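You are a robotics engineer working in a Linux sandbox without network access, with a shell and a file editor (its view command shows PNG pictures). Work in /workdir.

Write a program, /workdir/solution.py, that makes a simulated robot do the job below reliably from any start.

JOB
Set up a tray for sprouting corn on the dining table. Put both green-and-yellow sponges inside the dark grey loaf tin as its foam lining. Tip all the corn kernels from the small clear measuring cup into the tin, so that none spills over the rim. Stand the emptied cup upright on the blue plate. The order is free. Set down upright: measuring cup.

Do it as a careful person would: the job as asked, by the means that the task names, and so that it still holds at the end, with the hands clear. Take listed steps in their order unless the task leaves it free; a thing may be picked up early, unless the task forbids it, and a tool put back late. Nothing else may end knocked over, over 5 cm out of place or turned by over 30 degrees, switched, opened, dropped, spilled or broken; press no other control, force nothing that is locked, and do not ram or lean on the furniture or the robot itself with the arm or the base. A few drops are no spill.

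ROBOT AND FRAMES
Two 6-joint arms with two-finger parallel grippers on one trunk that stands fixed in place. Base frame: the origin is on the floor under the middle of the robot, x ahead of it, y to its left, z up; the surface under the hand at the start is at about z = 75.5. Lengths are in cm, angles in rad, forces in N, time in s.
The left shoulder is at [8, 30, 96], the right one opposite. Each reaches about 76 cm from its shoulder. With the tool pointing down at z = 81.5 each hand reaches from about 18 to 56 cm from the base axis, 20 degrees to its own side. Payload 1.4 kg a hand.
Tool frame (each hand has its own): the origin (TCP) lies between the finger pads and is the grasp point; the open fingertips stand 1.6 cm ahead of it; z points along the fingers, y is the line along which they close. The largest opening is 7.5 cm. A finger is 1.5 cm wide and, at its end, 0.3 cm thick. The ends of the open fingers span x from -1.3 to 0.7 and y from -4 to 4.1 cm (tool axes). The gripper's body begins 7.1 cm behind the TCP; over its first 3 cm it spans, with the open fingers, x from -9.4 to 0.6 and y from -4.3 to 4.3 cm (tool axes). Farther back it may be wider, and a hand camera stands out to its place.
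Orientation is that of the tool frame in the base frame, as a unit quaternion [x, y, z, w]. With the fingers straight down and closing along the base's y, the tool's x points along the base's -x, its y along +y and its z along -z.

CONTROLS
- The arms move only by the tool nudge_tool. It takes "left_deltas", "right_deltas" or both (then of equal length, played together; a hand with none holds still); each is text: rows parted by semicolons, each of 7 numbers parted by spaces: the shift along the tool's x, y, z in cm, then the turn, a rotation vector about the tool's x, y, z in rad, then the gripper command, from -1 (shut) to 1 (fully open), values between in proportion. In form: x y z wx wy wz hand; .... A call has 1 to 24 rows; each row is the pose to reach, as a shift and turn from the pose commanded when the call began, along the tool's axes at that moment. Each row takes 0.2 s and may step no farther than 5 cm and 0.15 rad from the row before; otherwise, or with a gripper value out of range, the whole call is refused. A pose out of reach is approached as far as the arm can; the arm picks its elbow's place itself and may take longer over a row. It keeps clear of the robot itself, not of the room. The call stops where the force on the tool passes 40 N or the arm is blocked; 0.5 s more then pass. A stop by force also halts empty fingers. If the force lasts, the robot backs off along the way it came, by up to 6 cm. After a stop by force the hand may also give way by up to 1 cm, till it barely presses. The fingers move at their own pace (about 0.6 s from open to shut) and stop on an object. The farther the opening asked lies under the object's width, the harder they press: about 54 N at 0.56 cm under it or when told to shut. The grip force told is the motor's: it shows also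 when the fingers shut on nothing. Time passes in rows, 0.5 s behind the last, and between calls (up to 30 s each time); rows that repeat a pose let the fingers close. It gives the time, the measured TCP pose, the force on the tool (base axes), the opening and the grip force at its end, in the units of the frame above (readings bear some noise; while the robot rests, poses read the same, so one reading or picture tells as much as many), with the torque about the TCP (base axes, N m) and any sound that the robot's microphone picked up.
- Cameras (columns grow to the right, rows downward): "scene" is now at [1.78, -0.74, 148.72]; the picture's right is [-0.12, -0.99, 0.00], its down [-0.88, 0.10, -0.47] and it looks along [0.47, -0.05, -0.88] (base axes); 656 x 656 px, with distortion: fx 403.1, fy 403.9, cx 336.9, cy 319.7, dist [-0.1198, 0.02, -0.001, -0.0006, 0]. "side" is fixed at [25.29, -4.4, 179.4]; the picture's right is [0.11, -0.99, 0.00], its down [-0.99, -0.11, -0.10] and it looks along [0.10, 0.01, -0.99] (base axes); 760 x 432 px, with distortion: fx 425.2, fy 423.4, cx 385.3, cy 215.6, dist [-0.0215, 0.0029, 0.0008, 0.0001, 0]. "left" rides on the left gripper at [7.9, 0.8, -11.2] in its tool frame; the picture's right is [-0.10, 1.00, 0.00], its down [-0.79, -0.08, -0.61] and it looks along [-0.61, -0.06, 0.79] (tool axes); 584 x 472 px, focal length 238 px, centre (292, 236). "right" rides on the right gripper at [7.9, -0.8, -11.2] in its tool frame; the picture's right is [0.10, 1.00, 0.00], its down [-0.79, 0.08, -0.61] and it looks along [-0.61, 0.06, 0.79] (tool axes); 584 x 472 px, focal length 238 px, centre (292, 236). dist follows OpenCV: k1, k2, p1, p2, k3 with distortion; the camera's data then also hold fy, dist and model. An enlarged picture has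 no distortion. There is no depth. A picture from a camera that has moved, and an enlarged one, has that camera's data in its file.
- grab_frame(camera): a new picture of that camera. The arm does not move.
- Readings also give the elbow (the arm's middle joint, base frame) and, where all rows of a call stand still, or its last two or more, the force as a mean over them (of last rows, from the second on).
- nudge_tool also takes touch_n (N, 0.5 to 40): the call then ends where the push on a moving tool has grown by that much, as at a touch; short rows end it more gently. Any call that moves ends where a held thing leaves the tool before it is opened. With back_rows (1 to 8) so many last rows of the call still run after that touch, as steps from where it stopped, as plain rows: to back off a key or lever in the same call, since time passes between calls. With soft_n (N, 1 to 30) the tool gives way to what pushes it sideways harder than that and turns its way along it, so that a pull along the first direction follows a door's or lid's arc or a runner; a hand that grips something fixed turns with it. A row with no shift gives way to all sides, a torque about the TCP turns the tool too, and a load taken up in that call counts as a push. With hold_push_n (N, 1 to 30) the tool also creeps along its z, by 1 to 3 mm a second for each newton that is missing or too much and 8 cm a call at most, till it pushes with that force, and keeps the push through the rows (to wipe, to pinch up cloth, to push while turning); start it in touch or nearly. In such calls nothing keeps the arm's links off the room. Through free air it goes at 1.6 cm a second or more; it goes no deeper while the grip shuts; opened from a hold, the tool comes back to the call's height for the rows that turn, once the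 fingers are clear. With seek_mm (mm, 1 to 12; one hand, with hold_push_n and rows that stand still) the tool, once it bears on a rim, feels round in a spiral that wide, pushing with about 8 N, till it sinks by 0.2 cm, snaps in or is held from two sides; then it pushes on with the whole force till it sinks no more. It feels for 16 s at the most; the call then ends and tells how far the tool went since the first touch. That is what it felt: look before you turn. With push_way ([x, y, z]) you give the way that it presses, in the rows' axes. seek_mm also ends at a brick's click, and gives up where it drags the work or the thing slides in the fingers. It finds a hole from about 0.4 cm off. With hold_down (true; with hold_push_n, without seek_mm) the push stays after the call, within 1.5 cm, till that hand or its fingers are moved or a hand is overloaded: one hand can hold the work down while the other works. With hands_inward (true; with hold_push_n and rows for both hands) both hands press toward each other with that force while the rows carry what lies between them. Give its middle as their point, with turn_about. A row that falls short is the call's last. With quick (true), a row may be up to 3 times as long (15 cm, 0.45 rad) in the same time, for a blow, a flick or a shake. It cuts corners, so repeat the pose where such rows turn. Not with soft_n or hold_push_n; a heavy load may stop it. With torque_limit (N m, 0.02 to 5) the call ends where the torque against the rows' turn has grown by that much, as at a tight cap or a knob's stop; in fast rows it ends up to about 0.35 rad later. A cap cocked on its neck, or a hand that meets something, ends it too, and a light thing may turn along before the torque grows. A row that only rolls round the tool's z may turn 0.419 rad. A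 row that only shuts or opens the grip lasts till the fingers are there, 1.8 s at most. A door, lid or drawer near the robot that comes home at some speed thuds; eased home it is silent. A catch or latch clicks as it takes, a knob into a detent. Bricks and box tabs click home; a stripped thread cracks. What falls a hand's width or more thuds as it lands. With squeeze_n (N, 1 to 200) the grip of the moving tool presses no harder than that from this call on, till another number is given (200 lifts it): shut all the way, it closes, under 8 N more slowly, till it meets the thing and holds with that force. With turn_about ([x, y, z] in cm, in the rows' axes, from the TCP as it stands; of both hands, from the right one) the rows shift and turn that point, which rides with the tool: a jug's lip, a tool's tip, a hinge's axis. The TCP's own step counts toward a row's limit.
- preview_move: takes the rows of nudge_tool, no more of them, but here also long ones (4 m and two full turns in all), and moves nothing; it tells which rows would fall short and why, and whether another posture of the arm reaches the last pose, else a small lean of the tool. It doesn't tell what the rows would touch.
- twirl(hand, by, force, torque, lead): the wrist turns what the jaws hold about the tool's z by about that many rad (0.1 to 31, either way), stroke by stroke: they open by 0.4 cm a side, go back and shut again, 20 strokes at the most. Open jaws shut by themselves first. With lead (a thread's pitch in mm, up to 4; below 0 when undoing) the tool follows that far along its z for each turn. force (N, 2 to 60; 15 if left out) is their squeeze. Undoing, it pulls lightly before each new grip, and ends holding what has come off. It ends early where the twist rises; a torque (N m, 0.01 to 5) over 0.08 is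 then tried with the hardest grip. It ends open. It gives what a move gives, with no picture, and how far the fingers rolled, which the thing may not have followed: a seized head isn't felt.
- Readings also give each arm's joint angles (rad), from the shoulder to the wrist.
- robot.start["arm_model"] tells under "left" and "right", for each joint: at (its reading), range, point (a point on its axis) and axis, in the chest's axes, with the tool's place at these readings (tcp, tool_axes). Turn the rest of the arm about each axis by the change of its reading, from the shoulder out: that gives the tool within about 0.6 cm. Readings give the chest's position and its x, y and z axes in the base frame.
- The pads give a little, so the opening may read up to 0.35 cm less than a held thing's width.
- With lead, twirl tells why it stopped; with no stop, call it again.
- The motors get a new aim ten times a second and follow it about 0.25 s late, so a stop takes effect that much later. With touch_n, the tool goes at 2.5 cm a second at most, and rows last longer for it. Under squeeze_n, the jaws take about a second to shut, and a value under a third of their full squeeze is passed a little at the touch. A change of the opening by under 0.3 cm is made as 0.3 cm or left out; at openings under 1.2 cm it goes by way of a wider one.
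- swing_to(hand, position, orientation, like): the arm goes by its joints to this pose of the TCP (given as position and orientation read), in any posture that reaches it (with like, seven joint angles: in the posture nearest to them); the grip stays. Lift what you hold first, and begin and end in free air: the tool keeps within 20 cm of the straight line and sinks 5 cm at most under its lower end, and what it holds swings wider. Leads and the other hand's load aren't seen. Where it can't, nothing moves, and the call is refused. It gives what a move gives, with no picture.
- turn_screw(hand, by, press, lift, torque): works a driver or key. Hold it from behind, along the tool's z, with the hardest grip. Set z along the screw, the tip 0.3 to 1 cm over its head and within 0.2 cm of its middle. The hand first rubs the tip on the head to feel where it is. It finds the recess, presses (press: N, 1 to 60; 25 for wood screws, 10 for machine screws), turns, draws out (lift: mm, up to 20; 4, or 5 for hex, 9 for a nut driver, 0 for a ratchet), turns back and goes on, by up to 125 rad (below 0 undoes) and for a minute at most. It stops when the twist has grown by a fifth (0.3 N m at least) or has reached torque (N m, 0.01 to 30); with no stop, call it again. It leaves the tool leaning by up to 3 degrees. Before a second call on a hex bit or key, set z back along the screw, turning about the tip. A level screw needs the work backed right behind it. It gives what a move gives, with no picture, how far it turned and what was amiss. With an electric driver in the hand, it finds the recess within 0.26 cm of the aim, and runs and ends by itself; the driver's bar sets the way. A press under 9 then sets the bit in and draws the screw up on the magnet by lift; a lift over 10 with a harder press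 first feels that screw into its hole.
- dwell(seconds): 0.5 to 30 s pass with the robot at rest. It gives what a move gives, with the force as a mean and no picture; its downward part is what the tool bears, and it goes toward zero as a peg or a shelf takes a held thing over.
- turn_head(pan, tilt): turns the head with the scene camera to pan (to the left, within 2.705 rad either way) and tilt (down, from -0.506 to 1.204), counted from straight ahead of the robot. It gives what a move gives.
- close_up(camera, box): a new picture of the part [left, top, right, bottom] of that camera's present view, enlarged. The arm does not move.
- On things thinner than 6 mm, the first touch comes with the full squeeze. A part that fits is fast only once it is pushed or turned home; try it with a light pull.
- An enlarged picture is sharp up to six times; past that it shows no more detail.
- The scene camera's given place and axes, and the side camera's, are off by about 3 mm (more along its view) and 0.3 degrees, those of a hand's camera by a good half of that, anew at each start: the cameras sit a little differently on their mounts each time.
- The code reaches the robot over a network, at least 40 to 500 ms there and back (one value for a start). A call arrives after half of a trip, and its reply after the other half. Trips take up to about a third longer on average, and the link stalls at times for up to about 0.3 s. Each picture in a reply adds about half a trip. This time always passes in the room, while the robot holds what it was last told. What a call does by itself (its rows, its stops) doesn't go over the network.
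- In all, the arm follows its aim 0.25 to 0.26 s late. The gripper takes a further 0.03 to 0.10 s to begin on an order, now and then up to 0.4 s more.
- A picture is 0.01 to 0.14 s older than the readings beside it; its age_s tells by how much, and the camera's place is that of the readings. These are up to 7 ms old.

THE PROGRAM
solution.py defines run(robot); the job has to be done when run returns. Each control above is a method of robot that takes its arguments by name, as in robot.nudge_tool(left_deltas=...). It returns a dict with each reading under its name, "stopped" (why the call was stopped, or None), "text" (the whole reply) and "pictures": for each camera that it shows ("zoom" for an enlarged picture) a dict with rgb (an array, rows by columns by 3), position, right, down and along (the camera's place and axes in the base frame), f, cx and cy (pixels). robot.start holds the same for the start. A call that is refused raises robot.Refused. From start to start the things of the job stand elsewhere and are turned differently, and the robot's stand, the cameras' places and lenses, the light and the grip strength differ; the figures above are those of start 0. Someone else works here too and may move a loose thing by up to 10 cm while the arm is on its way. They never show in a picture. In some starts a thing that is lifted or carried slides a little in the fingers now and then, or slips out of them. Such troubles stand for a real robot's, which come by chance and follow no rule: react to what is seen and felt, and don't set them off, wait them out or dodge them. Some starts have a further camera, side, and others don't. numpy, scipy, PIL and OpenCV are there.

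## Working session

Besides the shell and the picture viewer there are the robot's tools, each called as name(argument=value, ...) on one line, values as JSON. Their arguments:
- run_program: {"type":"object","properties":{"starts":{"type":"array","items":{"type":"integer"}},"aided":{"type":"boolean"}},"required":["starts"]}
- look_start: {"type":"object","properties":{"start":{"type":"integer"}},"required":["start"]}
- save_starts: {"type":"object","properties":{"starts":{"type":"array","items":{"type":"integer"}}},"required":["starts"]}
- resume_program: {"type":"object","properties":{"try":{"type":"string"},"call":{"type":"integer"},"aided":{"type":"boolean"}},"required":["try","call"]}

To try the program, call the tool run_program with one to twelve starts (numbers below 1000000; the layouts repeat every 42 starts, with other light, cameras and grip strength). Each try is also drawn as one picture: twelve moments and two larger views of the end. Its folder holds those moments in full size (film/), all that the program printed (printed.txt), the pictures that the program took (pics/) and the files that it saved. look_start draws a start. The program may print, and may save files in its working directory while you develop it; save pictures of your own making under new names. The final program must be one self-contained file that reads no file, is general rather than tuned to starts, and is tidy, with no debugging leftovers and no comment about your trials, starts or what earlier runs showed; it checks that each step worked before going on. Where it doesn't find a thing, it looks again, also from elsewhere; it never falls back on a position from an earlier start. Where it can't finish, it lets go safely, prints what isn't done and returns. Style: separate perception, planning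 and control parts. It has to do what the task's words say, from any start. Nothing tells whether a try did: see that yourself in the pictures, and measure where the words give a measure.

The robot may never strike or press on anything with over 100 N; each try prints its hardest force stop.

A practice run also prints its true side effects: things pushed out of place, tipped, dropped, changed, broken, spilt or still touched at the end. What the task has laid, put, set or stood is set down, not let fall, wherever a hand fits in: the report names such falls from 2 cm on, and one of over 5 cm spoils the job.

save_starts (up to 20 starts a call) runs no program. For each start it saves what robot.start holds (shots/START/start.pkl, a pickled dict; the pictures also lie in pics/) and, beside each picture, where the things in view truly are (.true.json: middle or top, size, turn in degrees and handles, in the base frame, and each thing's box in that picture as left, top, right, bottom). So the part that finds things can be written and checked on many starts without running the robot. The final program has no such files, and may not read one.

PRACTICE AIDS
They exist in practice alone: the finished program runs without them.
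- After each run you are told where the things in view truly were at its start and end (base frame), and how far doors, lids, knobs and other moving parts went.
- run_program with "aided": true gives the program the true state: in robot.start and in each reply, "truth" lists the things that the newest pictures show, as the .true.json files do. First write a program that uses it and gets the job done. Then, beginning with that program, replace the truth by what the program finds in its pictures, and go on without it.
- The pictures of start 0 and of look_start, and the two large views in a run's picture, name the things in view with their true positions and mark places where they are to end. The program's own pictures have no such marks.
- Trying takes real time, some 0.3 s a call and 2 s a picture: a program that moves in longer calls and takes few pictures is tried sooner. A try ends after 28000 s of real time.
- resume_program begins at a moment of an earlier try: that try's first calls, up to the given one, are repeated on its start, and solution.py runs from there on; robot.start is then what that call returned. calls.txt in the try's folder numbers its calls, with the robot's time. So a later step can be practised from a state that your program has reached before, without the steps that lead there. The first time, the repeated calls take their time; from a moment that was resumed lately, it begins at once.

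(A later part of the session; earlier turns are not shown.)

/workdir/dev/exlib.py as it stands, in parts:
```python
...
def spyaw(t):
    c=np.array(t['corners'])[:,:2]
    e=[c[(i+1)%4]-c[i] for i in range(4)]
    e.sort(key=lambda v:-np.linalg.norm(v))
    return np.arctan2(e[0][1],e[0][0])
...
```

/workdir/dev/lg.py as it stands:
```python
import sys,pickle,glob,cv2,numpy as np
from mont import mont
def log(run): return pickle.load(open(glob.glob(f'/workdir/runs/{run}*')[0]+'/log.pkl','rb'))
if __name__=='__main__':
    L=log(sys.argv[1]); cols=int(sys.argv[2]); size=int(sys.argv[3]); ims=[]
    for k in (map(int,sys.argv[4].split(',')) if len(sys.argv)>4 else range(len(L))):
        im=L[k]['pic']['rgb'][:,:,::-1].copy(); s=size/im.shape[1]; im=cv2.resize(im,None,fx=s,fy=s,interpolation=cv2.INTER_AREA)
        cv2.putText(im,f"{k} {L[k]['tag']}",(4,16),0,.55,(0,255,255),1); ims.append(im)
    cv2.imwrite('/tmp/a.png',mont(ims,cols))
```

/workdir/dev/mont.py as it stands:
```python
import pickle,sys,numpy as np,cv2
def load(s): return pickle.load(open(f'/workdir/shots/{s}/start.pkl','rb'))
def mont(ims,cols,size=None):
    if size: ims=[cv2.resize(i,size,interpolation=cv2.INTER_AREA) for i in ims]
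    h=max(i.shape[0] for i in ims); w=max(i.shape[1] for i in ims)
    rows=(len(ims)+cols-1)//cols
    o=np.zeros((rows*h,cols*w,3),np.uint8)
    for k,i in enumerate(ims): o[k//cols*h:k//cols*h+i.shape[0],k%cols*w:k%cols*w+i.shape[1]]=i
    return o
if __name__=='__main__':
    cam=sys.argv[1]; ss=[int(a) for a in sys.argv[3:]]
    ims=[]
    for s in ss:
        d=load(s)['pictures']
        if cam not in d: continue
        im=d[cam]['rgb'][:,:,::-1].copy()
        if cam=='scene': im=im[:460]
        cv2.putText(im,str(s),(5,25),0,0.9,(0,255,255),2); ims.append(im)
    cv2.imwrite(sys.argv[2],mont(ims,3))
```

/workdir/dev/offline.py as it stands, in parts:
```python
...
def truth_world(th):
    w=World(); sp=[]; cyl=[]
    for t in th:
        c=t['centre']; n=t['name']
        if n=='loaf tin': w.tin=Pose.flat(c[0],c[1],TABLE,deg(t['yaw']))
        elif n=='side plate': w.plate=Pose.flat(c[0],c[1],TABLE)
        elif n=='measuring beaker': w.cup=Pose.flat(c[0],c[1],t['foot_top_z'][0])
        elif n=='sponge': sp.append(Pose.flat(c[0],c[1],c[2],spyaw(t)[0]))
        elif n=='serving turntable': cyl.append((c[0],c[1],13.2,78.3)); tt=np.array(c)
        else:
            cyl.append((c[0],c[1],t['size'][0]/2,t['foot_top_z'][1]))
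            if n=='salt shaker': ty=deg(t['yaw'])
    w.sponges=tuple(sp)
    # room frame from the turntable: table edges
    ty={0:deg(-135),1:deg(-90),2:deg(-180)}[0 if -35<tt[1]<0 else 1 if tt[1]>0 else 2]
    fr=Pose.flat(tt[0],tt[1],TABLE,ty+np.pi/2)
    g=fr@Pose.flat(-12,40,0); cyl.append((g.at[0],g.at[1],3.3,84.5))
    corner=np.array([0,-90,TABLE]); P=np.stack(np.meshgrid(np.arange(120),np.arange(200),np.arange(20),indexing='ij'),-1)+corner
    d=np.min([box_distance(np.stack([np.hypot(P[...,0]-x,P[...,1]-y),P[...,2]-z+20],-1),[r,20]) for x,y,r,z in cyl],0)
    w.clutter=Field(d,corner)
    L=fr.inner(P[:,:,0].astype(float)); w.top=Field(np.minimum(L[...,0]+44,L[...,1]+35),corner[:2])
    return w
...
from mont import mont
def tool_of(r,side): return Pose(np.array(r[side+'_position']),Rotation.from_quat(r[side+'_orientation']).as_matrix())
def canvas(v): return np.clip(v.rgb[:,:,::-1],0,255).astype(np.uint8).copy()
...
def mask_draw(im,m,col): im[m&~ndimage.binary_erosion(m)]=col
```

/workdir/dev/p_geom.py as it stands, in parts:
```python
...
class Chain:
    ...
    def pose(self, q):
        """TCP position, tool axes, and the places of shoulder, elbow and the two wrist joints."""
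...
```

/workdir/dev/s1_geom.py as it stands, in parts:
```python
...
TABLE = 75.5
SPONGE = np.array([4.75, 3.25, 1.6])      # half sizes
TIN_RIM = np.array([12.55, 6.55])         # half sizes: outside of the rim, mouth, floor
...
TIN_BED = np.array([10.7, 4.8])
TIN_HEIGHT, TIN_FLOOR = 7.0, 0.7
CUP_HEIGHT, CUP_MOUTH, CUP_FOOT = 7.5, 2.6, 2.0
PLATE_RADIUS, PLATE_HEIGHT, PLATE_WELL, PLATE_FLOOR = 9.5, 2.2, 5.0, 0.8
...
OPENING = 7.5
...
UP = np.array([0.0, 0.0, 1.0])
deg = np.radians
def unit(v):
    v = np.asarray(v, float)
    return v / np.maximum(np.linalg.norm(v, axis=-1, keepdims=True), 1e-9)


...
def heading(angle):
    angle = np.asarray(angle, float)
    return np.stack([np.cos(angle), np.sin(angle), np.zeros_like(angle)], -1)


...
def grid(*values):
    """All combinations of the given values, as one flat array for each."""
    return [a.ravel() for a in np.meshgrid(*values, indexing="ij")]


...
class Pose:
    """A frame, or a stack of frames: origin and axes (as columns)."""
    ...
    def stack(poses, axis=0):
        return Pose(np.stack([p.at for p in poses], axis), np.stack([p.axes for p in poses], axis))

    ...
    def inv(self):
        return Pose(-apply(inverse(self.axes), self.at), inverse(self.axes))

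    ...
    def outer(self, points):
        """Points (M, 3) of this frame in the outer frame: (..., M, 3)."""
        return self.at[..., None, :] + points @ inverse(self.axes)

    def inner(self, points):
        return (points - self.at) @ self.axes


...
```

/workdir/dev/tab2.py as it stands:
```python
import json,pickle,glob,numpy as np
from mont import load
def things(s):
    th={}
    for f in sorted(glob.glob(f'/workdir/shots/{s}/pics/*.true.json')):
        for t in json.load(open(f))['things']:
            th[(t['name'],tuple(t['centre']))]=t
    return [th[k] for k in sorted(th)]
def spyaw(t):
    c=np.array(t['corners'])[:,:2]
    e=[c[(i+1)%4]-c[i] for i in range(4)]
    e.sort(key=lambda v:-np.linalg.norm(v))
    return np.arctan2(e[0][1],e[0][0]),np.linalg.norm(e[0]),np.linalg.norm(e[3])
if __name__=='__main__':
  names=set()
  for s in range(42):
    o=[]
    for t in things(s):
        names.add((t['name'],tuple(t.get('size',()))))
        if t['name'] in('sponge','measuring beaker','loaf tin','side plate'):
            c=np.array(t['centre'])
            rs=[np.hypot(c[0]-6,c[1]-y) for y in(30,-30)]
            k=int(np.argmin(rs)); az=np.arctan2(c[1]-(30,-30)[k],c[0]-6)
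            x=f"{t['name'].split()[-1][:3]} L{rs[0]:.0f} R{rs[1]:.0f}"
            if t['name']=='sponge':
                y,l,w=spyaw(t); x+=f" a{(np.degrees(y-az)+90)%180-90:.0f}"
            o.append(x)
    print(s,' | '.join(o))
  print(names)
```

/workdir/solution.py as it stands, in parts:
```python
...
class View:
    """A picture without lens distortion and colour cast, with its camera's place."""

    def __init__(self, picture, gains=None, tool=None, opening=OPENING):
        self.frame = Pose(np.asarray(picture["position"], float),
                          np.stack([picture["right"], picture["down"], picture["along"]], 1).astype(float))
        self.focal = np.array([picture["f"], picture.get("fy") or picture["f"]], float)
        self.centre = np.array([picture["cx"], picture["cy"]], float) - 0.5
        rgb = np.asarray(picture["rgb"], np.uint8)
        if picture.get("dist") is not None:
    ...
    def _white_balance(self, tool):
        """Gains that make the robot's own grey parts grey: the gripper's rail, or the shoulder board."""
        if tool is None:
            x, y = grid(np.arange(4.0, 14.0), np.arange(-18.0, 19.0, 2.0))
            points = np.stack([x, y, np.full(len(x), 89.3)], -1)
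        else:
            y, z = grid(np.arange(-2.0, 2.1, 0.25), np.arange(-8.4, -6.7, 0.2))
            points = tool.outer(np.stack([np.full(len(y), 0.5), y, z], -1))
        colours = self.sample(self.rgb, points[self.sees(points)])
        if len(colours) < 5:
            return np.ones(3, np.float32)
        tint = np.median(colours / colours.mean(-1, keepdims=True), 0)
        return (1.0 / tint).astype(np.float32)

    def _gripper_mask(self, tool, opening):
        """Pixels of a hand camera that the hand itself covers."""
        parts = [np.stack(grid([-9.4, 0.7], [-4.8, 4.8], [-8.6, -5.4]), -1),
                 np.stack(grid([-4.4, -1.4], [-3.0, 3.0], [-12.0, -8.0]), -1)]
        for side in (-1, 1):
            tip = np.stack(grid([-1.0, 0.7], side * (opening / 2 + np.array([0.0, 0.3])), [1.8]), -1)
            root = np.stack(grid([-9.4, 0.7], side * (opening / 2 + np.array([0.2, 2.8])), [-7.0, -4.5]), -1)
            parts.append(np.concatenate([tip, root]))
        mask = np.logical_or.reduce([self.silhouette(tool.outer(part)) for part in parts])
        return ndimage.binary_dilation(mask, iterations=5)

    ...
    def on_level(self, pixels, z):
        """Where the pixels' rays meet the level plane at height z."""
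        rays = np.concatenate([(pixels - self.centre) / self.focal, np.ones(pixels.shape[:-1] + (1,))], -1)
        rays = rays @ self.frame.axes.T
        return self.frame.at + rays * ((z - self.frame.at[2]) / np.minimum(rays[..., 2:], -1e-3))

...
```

View /tmp/a.png

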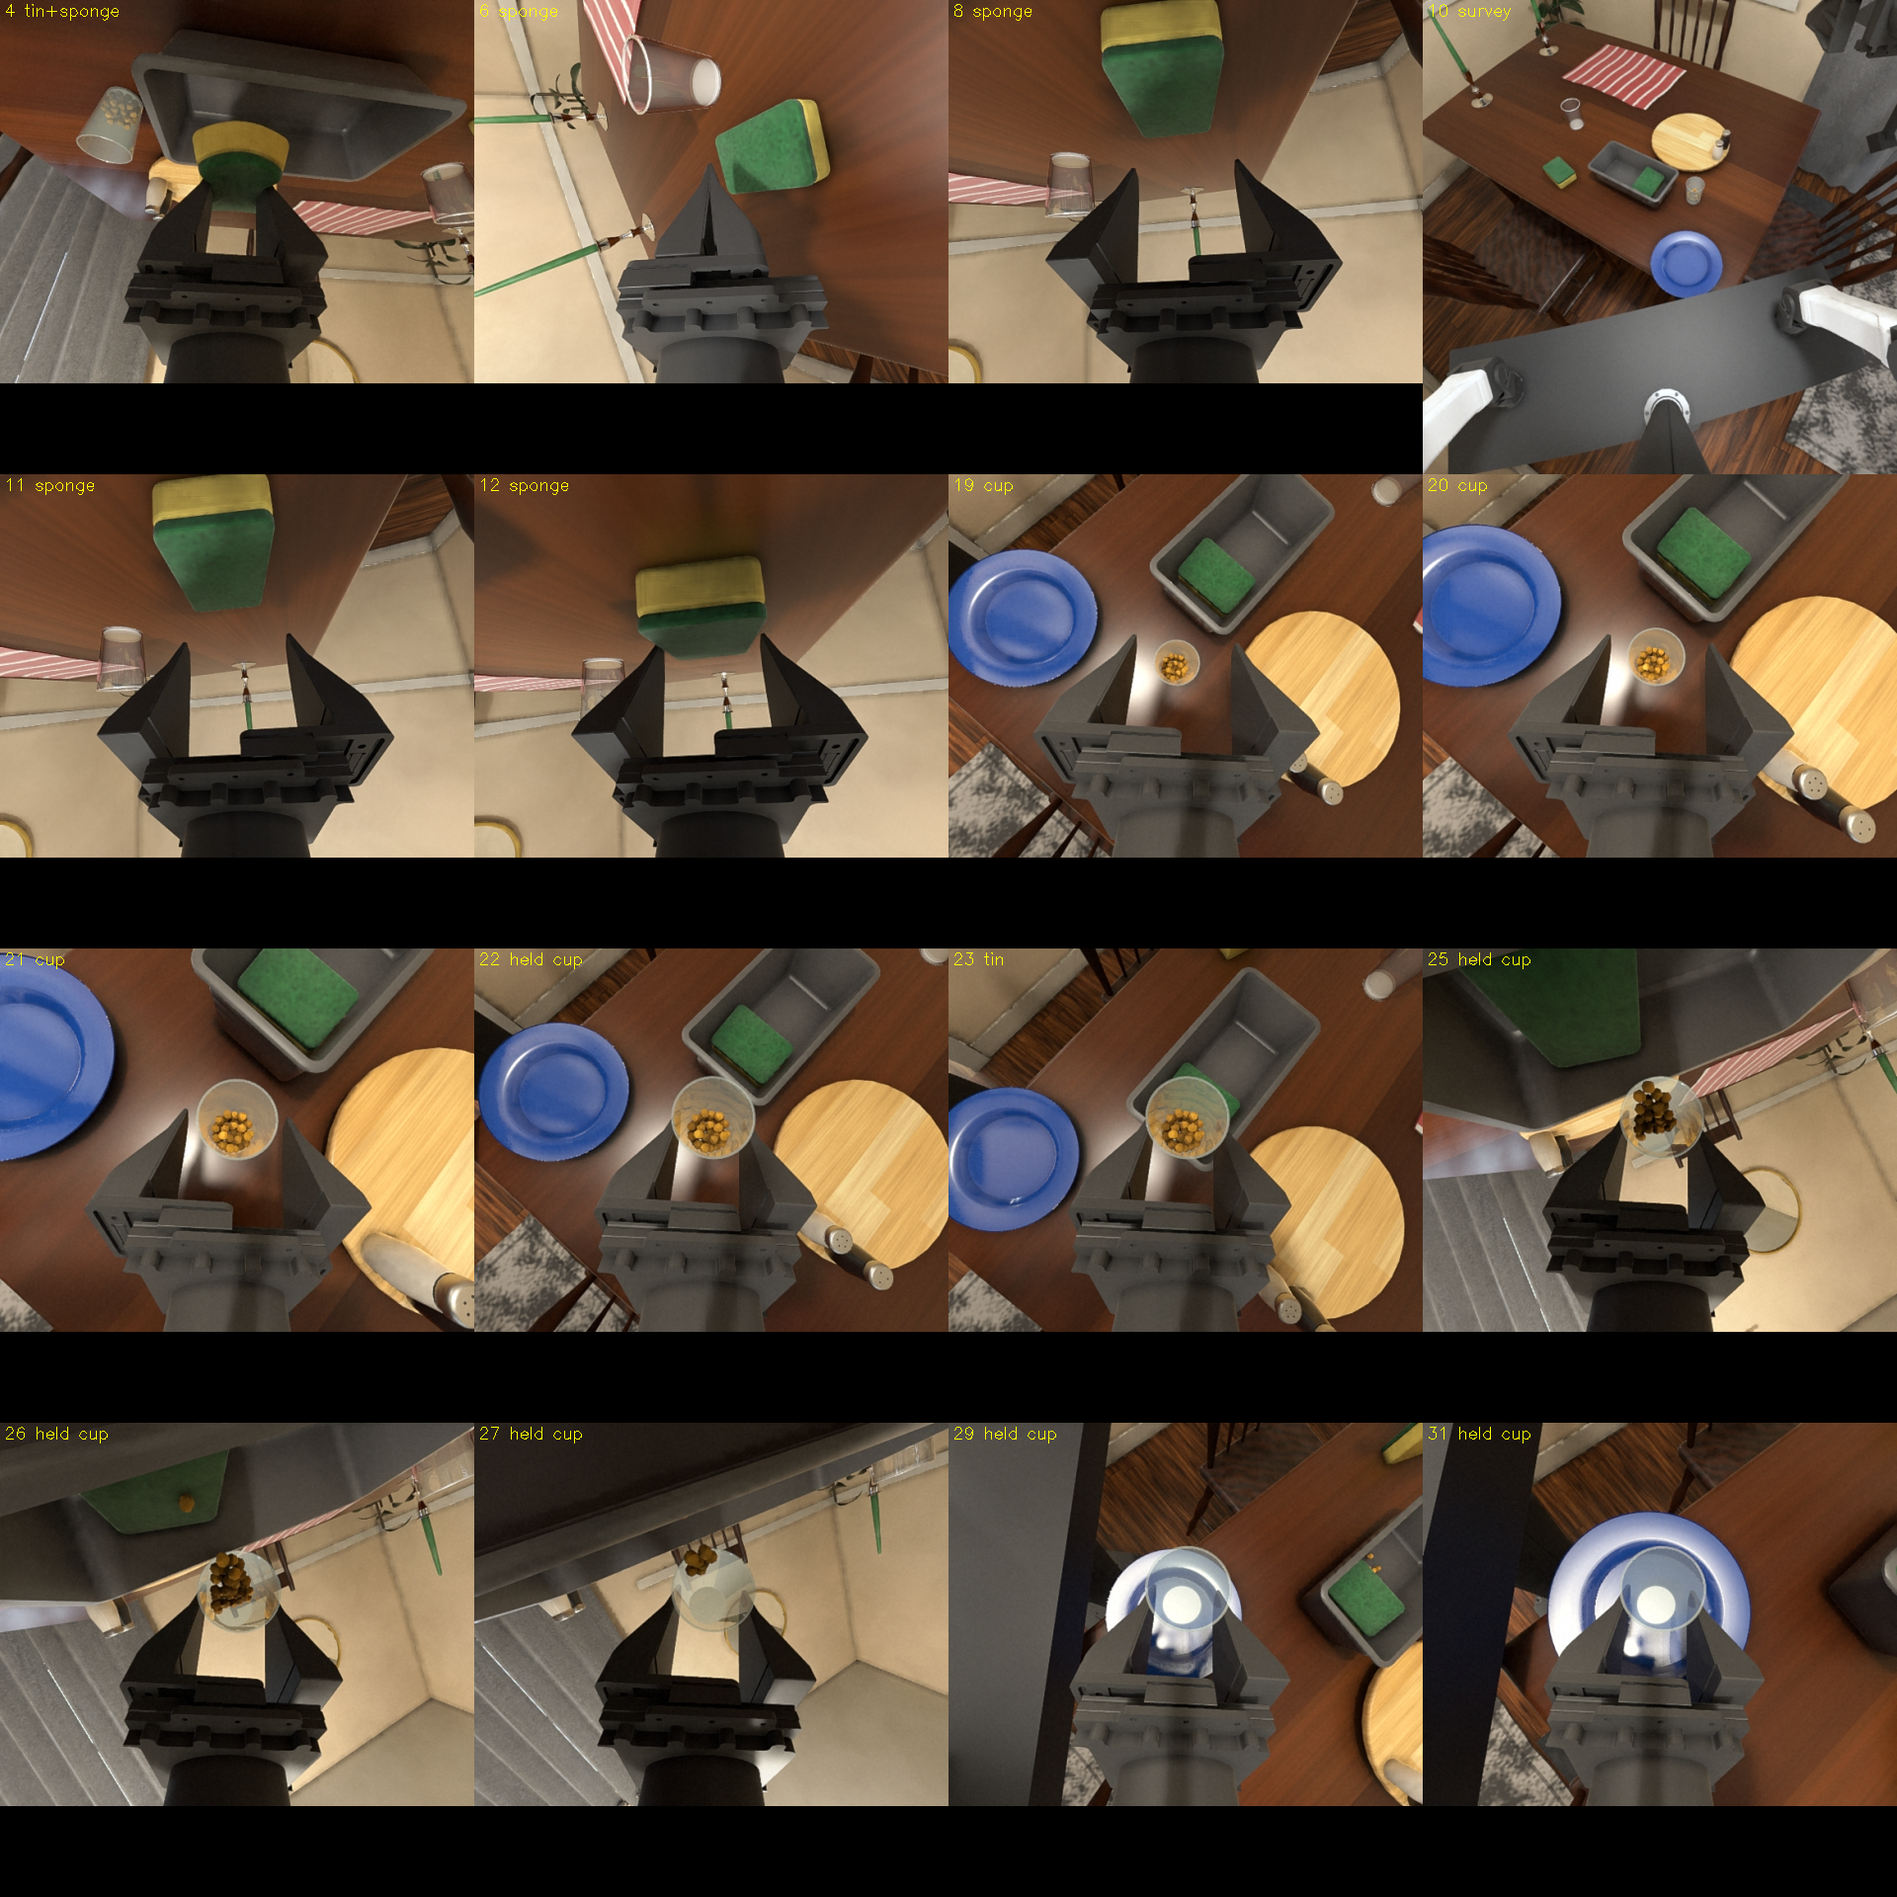

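```bash
cd /workdir/dev; cp s2_see.py s2_old.py; cat > s2_see.py <<'EOF'
# ======================================================================================
# Perception
# ======================================================================================

def rounded_outline(half, radius, z):
    """Points round a level rectangle with rounded corners."""
    points = []
    for k, corner in enumerate(((1, 1), (-1, 1), (-1, -1), (1, -1))):
        centre = np.r_[np.multiply(corner, np.subtract(half[:2], radius)), z]
        points.append(centre + radius * heading((k + np.linspace(0, 1, 5)) * np.pi / 2))
    sides = [np.linspace(arc[-1], after[0], 12)[1:-1] for arc, after in zip(points, points[1:] + points[:1])]
    return np.concatenate(points + sides)


def circle(radius, z):
    return radius * heading(np.arange(40) * np.pi / 20) + z * UP


def solid(*outlines):
    return np.concatenate(outlines)


# A thing's look: convex solids in its own frame, each with the colour cue that steps up at its outline.
SPONGE_PAD = solid(*(rounded_outline(SPONGE - inset, 0.8, z) for inset, z in ((0.05, 1.1), (0.15, SPONGE[2]))))
SPONGE_BODY = solid(SPONGE_PAD, *(rounded_outline(SPONGE - inset, 0.8, z) for inset, z in ((0, 0.9), (0, -1.3), (0.25, -SPONGE[2]))))
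TIN_BODY = solid(rounded_outline(TIN_RIM, 1.9, TIN_HEIGHT - 0.15), rounded_outline(TIN_RIM, 1.9, TIN_HEIGHT - 0.45),
                 rounded_outline(TIN_BED + 0.2, 1.2, 0.1))
CUP_BODY = solid(circle(CUP_MOUTH - 0.05, CUP_HEIGHT), circle(CUP_FOOT, 0.0))
PLATE_BODY = solid(circle(PLATE_RADIUS, PLATE_HEIGHT - 0.1), circle(PLATE_RADIUS - 0.1, PLATE_HEIGHT - 0.4), circle(PLATE_WELL + 0.7, 0.0))
SPONGE_LOOK = ((SPONGE_PAD, "green"), (SPONGE_BODY, "foam"))
TIN_LOOK = ((TIN_BODY, "cool"),)
CUP_LOOK = ((CUP_BODY, "cool"),)
PLATE_LOOK = ((PLATE_BODY, "cool"),)


class View:
    """A picture without lens distortion and colour cast, with its camera's place."""

    def __init__(self, picture, gains=None, tool=None, opening=OPENING):
        self.frame = Pose(np.asarray(picture["position"], float),
                          np.stack([picture["right"], picture["down"], picture["along"]], 1).astype(float))
        self.focal = np.array([picture["f"], picture.get("fy") or picture["f"]], float)
        self.centre = np.array([picture["cx"], picture["cy"]], float) - 0.5
        rgb = np.asarray(picture["rgb"], np.uint8)
        if picture.get("dist") is not None:
            lens = np.array([[self.focal[0], 0, self.centre[0]], [0, self.focal[1], self.centre[1]], [0, 0, 1]])
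            rgb = cv2.undistort(rgb, lens, np.asarray(picture["dist"], float))
        self.rgb = cv2.GaussianBlur(rgb.astype(np.float32), (0, 0), 0.8) + 3.0
        self.shape = rgb.shape[:2]
        self.hidden = np.zeros(self.shape, bool) if tool is None else self._gripper_mask(tool, opening)
        self.gains = self._white_balance(tool) if gains is None else gains
        self.rgb *= self.gains
        r, g, b = np.moveaxis(np.log(self.rgb), -1, 0)
        self.cues = {"green": np.clip((g - np.maximum(r, b) + 0.05) / 0.3, 0, 1),
                     "foam": np.clip((2 * g - r - b - 0.05) / 0.45, 0, 1),
                     "cool": (b - r) / 0.6}

    def _white_balance(self, tool):
        """Gains that make the robot's own grey parts grey: the gripper's rail, or the shoulder board."""
        if tool is None:
            x, y = grid(np.arange(4.0, 14.0), np.arange(-18.0, 19.0, 2.0))
            points = np.stack([x, y, np.full(len(x), 89.3)], -1)
        else:
            y, z = grid(np.arange(-2.0, 2.1, 0.25), np.arange(-8.4, -6.7, 0.2))
            points = tool.outer(np.stack([np.full(len(y), 0.5), y, z], -1))
        colours = self.sample(self.rgb, points[self.sees(points)])
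        if len(colours) < 5:
            return np.ones(3, np.float32)
        tint = np.median(colours / colours.mean(-1, keepdims=True), 0)
        return (1.0 / tint).astype(np.float32)

    def _gripper_mask(self, tool, opening):
        """Pixels of a hand camera that the hand itself covers."""
        parts = [np.stack(grid([-9.4, 0.7], [-4.8, 4.8], [-8.6, -5.8]), -1),
                 np.stack(grid([-4.4, -1.4], [-3.0, 3.0], [-12.0, -8.0]), -1)]
        for side in (-1, 1):
            tip = np.stack(grid([-1.0, 0.6], side * (opening / 2 + np.array([0.0, 0.3])), [1.7]), -1)
            root = np.stack(grid([-9.4, 0.6], side * (opening / 2 + np.array([0.2, 2.7])), [-7.0, -4.5]), -1)
            parts.append(np.concatenate([tip, root]))
        mask = np.logical_or.reduce([self.silhouette(tool.outer(part)) for part in parts])
        return cv2.dilate(mask.astype(np.uint8), np.ones((7, 7), np.uint8)).astype(bool)

    def project(self, points):
        local = self.frame.inner(points)
        return local[..., :2] / np.maximum(local[..., 2:], 0.5) * self.focal + self.centre

    def depth(self, points):
        return self.frame.inner(points)[..., 2]

    def sees(self, points):
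        pixels = self.project(points)
        return ((pixels >= 0) & (pixels <= np.array(self.shape[::-1]) - 1)).all(-1) & (self.depth(points) > 1.0)

    @staticmethod
    def at_pixels(image, pixels, outside=np.nan):
        flat = pixels.reshape(-1, 2).astype(np.float32)
        padded = np.resize(flat, (len(flat) // 512 + 1, 512, 2))
        values = cv2.remap(image.astype(np.float32, copy=False), padded, None, cv2.INTER_LINEAR,
                           borderMode=cv2.BORDER_CONSTANT, borderValue=(outside,) * 3)
        return values.reshape((-1,) + image.shape[2:])[:len(flat)].reshape(pixels.shape[:-1] + image.shape[2:])

    def sample(self, image, points, outside=0.0):
        return self.at_pixels(image, self.project(points), outside)

    def on_level(self, pixels, z):
        """Where the pixels' rays meet the level plane at height z."""
        rays = np.concatenate([(pixels - self.centre) / self.focal, np.ones(pixels.shape[:-1] + (1,))], -1)
        rays = rays @ self.frame.axes.T
        return self.frame.at + rays * ((z - self.frame.at[2]) / np.minimum(rays[..., 2:], -1e-3))

    def silhouette(self, points):
        mask = np.zeros(self.shape, np.uint8)
        points = points[self.depth(points) > 0.5]
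        if len(points):
            cv2.fillConvexPoly(mask, cv2.convexHull((self.project(points) * 8).astype(np.int32)), 1, shift=3)
        return mask.astype(bool)

    def outline(self, pose, model, count=80):
        """Points of a convex model along its outline in the picture, and their outward pixel normals."""
        model = model[self.depth(pose.outer(model)) > 1.0]
        if len(model) < 3:
            return np.zeros((0, 3)), np.zeros((0, 2))
        pixels = self.project(pose.outer(model))
        ring = cv2.convexHull(pixels.astype(np.float32), returnPoints=False)[:, 0]
        ring = np.r_[ring, ring[0]]
        run = np.r_[0, np.cumsum(np.linalg.norm(np.diff(model[ring], axis=0), axis=1))]
        stops = (np.arange(count) + 0.5) / count * run[-1]
        points = np.stack([np.interp(stops, run, values) for values in model[ring].T], -1)
        edges = np.diff(pixels[ring], axis=0)[np.searchsorted(run, stops) - 1]
        return points, unit(edges[:, ::-1] * [1, -1])


class Fitter:
    """Fits a thing's outlines to a view. Its six values are a shift and a turn about a pivot, in `frame`."""

    def __init__(self, view, look, hidden=None):
        self.view = view
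        hidden = view.hidden if hidden is None else view.hidden | hidden
        self.parts = [(model, np.where(hidden, np.nan, view.cues[cue])) for model, cue in look]

    @staticmethod
    def changed(pose, changes, frame):
        return frame @ Pose(changes[..., :3], Rotation.from_rotvec(changes[..., 3:]).as_matrix()) @ frame.inv() @ pose

    def contrast(self, poses, around, width):
        """How well each pose's outlines, taken as they are at the pose `around`, part inside from outside."""
        steps = []
        for model, cue in self.parts:
            points, normals = self.view.outline(around, model, 40)
            offsets = normals * (width * self.view.focal[0] / self.view.depth(around.outer(points)))[:, None]
            pixels = self.view.project(poses.outer(points))
            steps.append(self.view.at_pixels(cue, pixels - offsets) - self.view.at_pixels(cue, pixels + offsets))
        return np.nan_to_num(np.clip(np.concatenate(steps, -1), -0.5, 1.0), nan=0.3).mean(-1)

    def edges(self, pose, reach):
        """Outline points in sight, their normals, the edge pixels found within `reach` cm, and the edges' strength."""
        found = []
        for model, cue in self.parts:
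            points, normals = self.view.outline(pose, model)
            pixels = self.view.project(pose.outer(points))
            spans = np.maximum(reach * self.view.focal[0] / self.view.depth(pose.outer(points)), 2.5)
            shares = np.linspace(-1, 1, 25)
            probes = pixels[:, None] + (spans[:, None] * shares)[..., None] * normals[:, None]
            steps = sum(self.view.at_pixels(cue, probes - d * normals[:, None])
                        - self.view.at_pixels(cue, probes + d * normals[:, None]) for d in (1.0, 2.5)) / 2
            best = (np.nan_to_num(steps) * (1 - 0.3 * shares ** 2)).argmax(1)
            rows = np.flatnonzero(np.isfinite(steps[:, 8:17]).all(1))
            found.append((points[rows], normals[rows], probes[rows, best[rows]], np.nan_to_num(steps[rows, best[rows]])))
        return [np.concatenate(values) for values in zip(*found)]

    def fit(self, guess, spread, frame=None, search=True):
        """The pose near a guess, the share of its visible outline that the picture bears out, and the share in sight."""
        frame = Pose(guess.at) if frame is None else frame
        spread = np.asarray(spread, float)
        values = np.zeros(6)
        for step, width in ((0.8, 0.9), (0.3, 0.45)) if search else ():
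            x, y, z, yaw = grid(np.arange(-3, 4), np.arange(-3, 4), np.arange(-1, 2), np.arange(-2, 3))
            tried = values + step * np.stack([x, y, z, 0 * x, 0 * x, yaw], -1)
            score = self.contrast(self.changed(guess, tried * spread, frame), self.changed(guess, values * spread, frame), width)
            values = tried[(score - 0.005 * (tried ** 2).sum(1)).argmax()]
        for reach in (0.8, 0.5, 0.3, 0.3):
            points, normals, pixels, strength = self.edges(self.changed(guess, values * spread, frame), reach)
            if len(points) < 6:
                return guess, 0.0, 0.0
            sizes = self.view.depth(guess.outer(points)) / self.view.focal[0]
            for _ in range(3):
                poses = self.changed(guess, (values + 0.01 * np.r_[np.zeros((1, 6)), np.eye(6)]) * spread, frame)
                misses = ((self.view.project(poses.outer(points)) - pixels) * normals).sum(-1) / np.hypot(1.0, 0.07 / sizes)
                slopes = (misses[1:] - misses[0]) / 0.01
                weights = 0.15 * np.clip(strength / 0.4, 0, 1) ** 2 / (1 + (misses[0] * 0.2 / reach) ** 2) ** 2
                values = values - np.linalg.solve((slopes * weights) @ slopes.T + np.eye(6), slopes @ (weights * misses[0]) + values)
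        support = ((strength > 0.2) & (np.abs(misses[0]) < 1.8)).mean()
        return self.changed(guess, values * spread, frame), support, len(points) / (80 * len(self.parts))
EOF
cat > t17.py <<'EOF'
from offline import *
from lg import log
import sys
def P(x): return None if x is None else Pose(*x)
HS=[1.2,1.2,0.7,.05,.05,.1]
ims=[]
for run in sys.argv[1].split(','):
  for k,e in enumerate(log(run)):
    if e['cam']=='scene' or not any(t in e['tag'] for t in sys.argv[2].split(',')): continue
    tool=P(e['tool']); v=View(e['pic'],tool=tool,opening=e['opening']); im=canvas(v); mask_draw(im,v.hidden,(255,0,255))
    w=truth_world(e['truth']+[dict(name='serving turntable',centre=[70,-20,0])]) if 0 else None
    out=[]
    for t in e['truth']:
        c=t['centre']; n=t['name']
        if n=='loaf tin': g,look=Pose.flat(c[0],c[1],TABLE,deg(t['yaw'])),TIN_LOOK
        elif n=='side plate': g,look=Pose.flat(c[0],c[1],TABLE),PLATE_LOOK
        elif n=='measuring beaker' and t['tilt']<20: g,look=Pose.flat(c[0],c[1],c[2]-3.75),CUP_LOOK
        elif n=='sponge' and c[2]<77.3: g,look=Pose.flat(c[0],c[1],c[2],spyaw(t)[0]),SPONGE_LOOK
        else: continue
        if np.linalg.norm(g.at-tool.at)>24: continue
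        t0=time.time(); p,sup,vis=Fitter(v,look).fit(g,HS,Pose(tool.at))
        if vis<0.1: continue
        E=p@g.inv(); sh=E.outer(tool.at[None])[0]-tool.at
        out.append(f"{n.split()[-1][:3]} s{sup:.2f} v{vis:.2f} d{sh.round(1)} r{np.degrees(Rotation.from_matrix(E.axes).as_rotvec()).round()}")
        for m,_ in look:
            pts,_=v.outline(p,m,160)
            for u in v.project(p.outer(pts)): cv2.circle(im,(int(u[0]*16),int(u[1]*16)),10,(0,255,255),-1,cv2.LINE_AA,4)
    print(run[-2:],k,e['tag'],'|'.join(out),'%.2fs'%(time.time()-t0))
    cv2.putText(im,f"{run[-2:]} {k}",(4,16),0,.55,(0,255,255),1); ims.append(im)
a,b=map(int,sys.argv[3].split(':')) if len(sys.argv)>3 else (0,12)
cv2.imwrite('/tmp/a.png',mont(ims[a:b],3))
EOF
python3 t17.py 007_start2,007_start1 sponge,tin 0:30; python3 t17.py 007_start1 sponge,tin 0:9 >/dev/null
```

```text
t2 1 sponge spo s0.95 v1.00 d[-0.2  0.5  0.6] r[ 0. -2.  0.]|tin s0.81 v0.54 d[0.6 0.2 0.3] r[ 0. -2.  1.] 0.01s
t2 2 sponge spo s0.96 v0.95 d[-0.3  0.6  0.4] r[ 1. -3.  1.]|tin s0.81 v0.45 d[0.4 0.3 0.4] r[ 1. -2.  1.]|spo s1.00 v0.30 d[-0.2 -0.2  0.3] r[ 1. -2.  2.] 0.02s
t2 3 sponge tin s0.69 v0.53 d[0.4 0.3 0.4] r[ 0. -3.  1.] 0.01s
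t2 4 tin+sponge tin s0.60 v0.56 d[0.4 0.1 0.3] r[-1. -1.  0.]|bea s0.29 v0.42 d[-1.1  0.6 -0.2] r[ 2.  2. -7.] 0.01s
t2 6 sponge tin s1.00 v0.24 d[-0.   1.   0.4] r[-1. -1.  1.]|spo s1.00 v1.00 d[0.  0.7 0.8] r[-0. -1.  1.] 0.02s
t2 7 sponge tin s1.00 v0.24 d[-0.4  1.1  0.3] r[-1. -1.  2.]|spo s1.00 v0.84 d[-0.2  0.9  0.7] r[-0. -2.  1.] 0.02s
t2 8 sponge tin s1.00 v0.23 d[-0.5  1.1  0.2] r[-1. -0.  2.]|spo s0.99 v0.92 d[-0.3  0.9  0.7] r[ 0. -2.  1.] 0.02s
t2 9 sponge  0.03s
t2 10 tin+sponge tin s0.84 v0.85 d[0.6 0.3 0.4] r[-0. -1.  0.] 0.02s
t2 16 tin tin s0.74 v0.62 d[0.  0.  0.7] r[ 0. -2. -0.]|bea s0.34 v0.74 d[-0.8  2.1 -1.2] r[ 1.  1. -0.] 0.01s
t1 1 sponge spo s0.96 v1.00 d[ 0.2 -0.1  0.3] r[-1.  0. -2.]|tin s0.96 v0.31 d[-0.   0.1  0. ] r[ 0. -0. -2.]|pla s1.00 v0.17 d[0.1 0.2 0. ] r[ 0.  0. -1.] 0.01s
t1 2 sponge spo s0.99 v1.00 d[0.1 0.  0.1] r[-0.  0. -2.]|tin s1.00 v0.35 d[0.  0.2 0. ] r[-0. -0. -2.]|pla s1.00 v0.19 d[0.2 0.3 0. ] r[ 0.  0. -1.] 0.01s
t1 3 sponge tin s0.92 v0.33 d[-0.1  0.2  0. ] r[ 0. -0. -1.]|pla s1.00 v0.15 d[0.  0.3 0. ] r[ 0.  0. -1.] 0.01s
t1 4 tin+sponge tin s0.82 v0.93 d[ 0.6 -0.4  0.2] r[ 0. -1. -1.]|bea s0.96 v1.00 d[0.1 0.6 0.2] r[-1. -1. -0.] 0.02s
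t1 6 sponge spo s1.00 v0.80 d[-0.8 -0.5  2. ] r[ 0. -3. -2.] 0.02s
t1 8 sponge spo s0.99 v0.92 d[-0.4 -0.7  0.8] r[-1. -2. -2.] 0.02s
t1 9 sponge spo s0.89 v0.74 d[-0.4 -0.7  0.8] r[-0. -3. -2.] 0.02s
t1 11 sponge spo s0.99 v0.92 d[-0.4 -0.7  0.9] r[-1. -2. -2.] 0.02s
t1 12 sponge spo s0.91 v0.80 d[-0.4 -0.8  0.8] r[-1. -3. -2.] 0.03s
t1 14 sponge  0.05s
t1 16 sponge  0.06s
t1 18 sponge  0.08s
t1 23 tin tin s0.93 v0.86 d[ 0.1  0.4 -0.5] r[-1.  1. -1.]|bea s0.34 v0.74 d[-1.3  2.6  0.1] r[0. 0. 0.] 0.01sall:437: RuntimeWarning: Mean of empty slice.
numpy/_core/_methods.py:136: RuntimeWarning: invalid value encountered in divide
  ret = um.true_divide(
all:437: RuntimeWarning: Mean of empty slice.
numpy/_core/_methods.py:136: RuntimeWarning: invalid value encountered in divide
  ret = um.true_divide(
```

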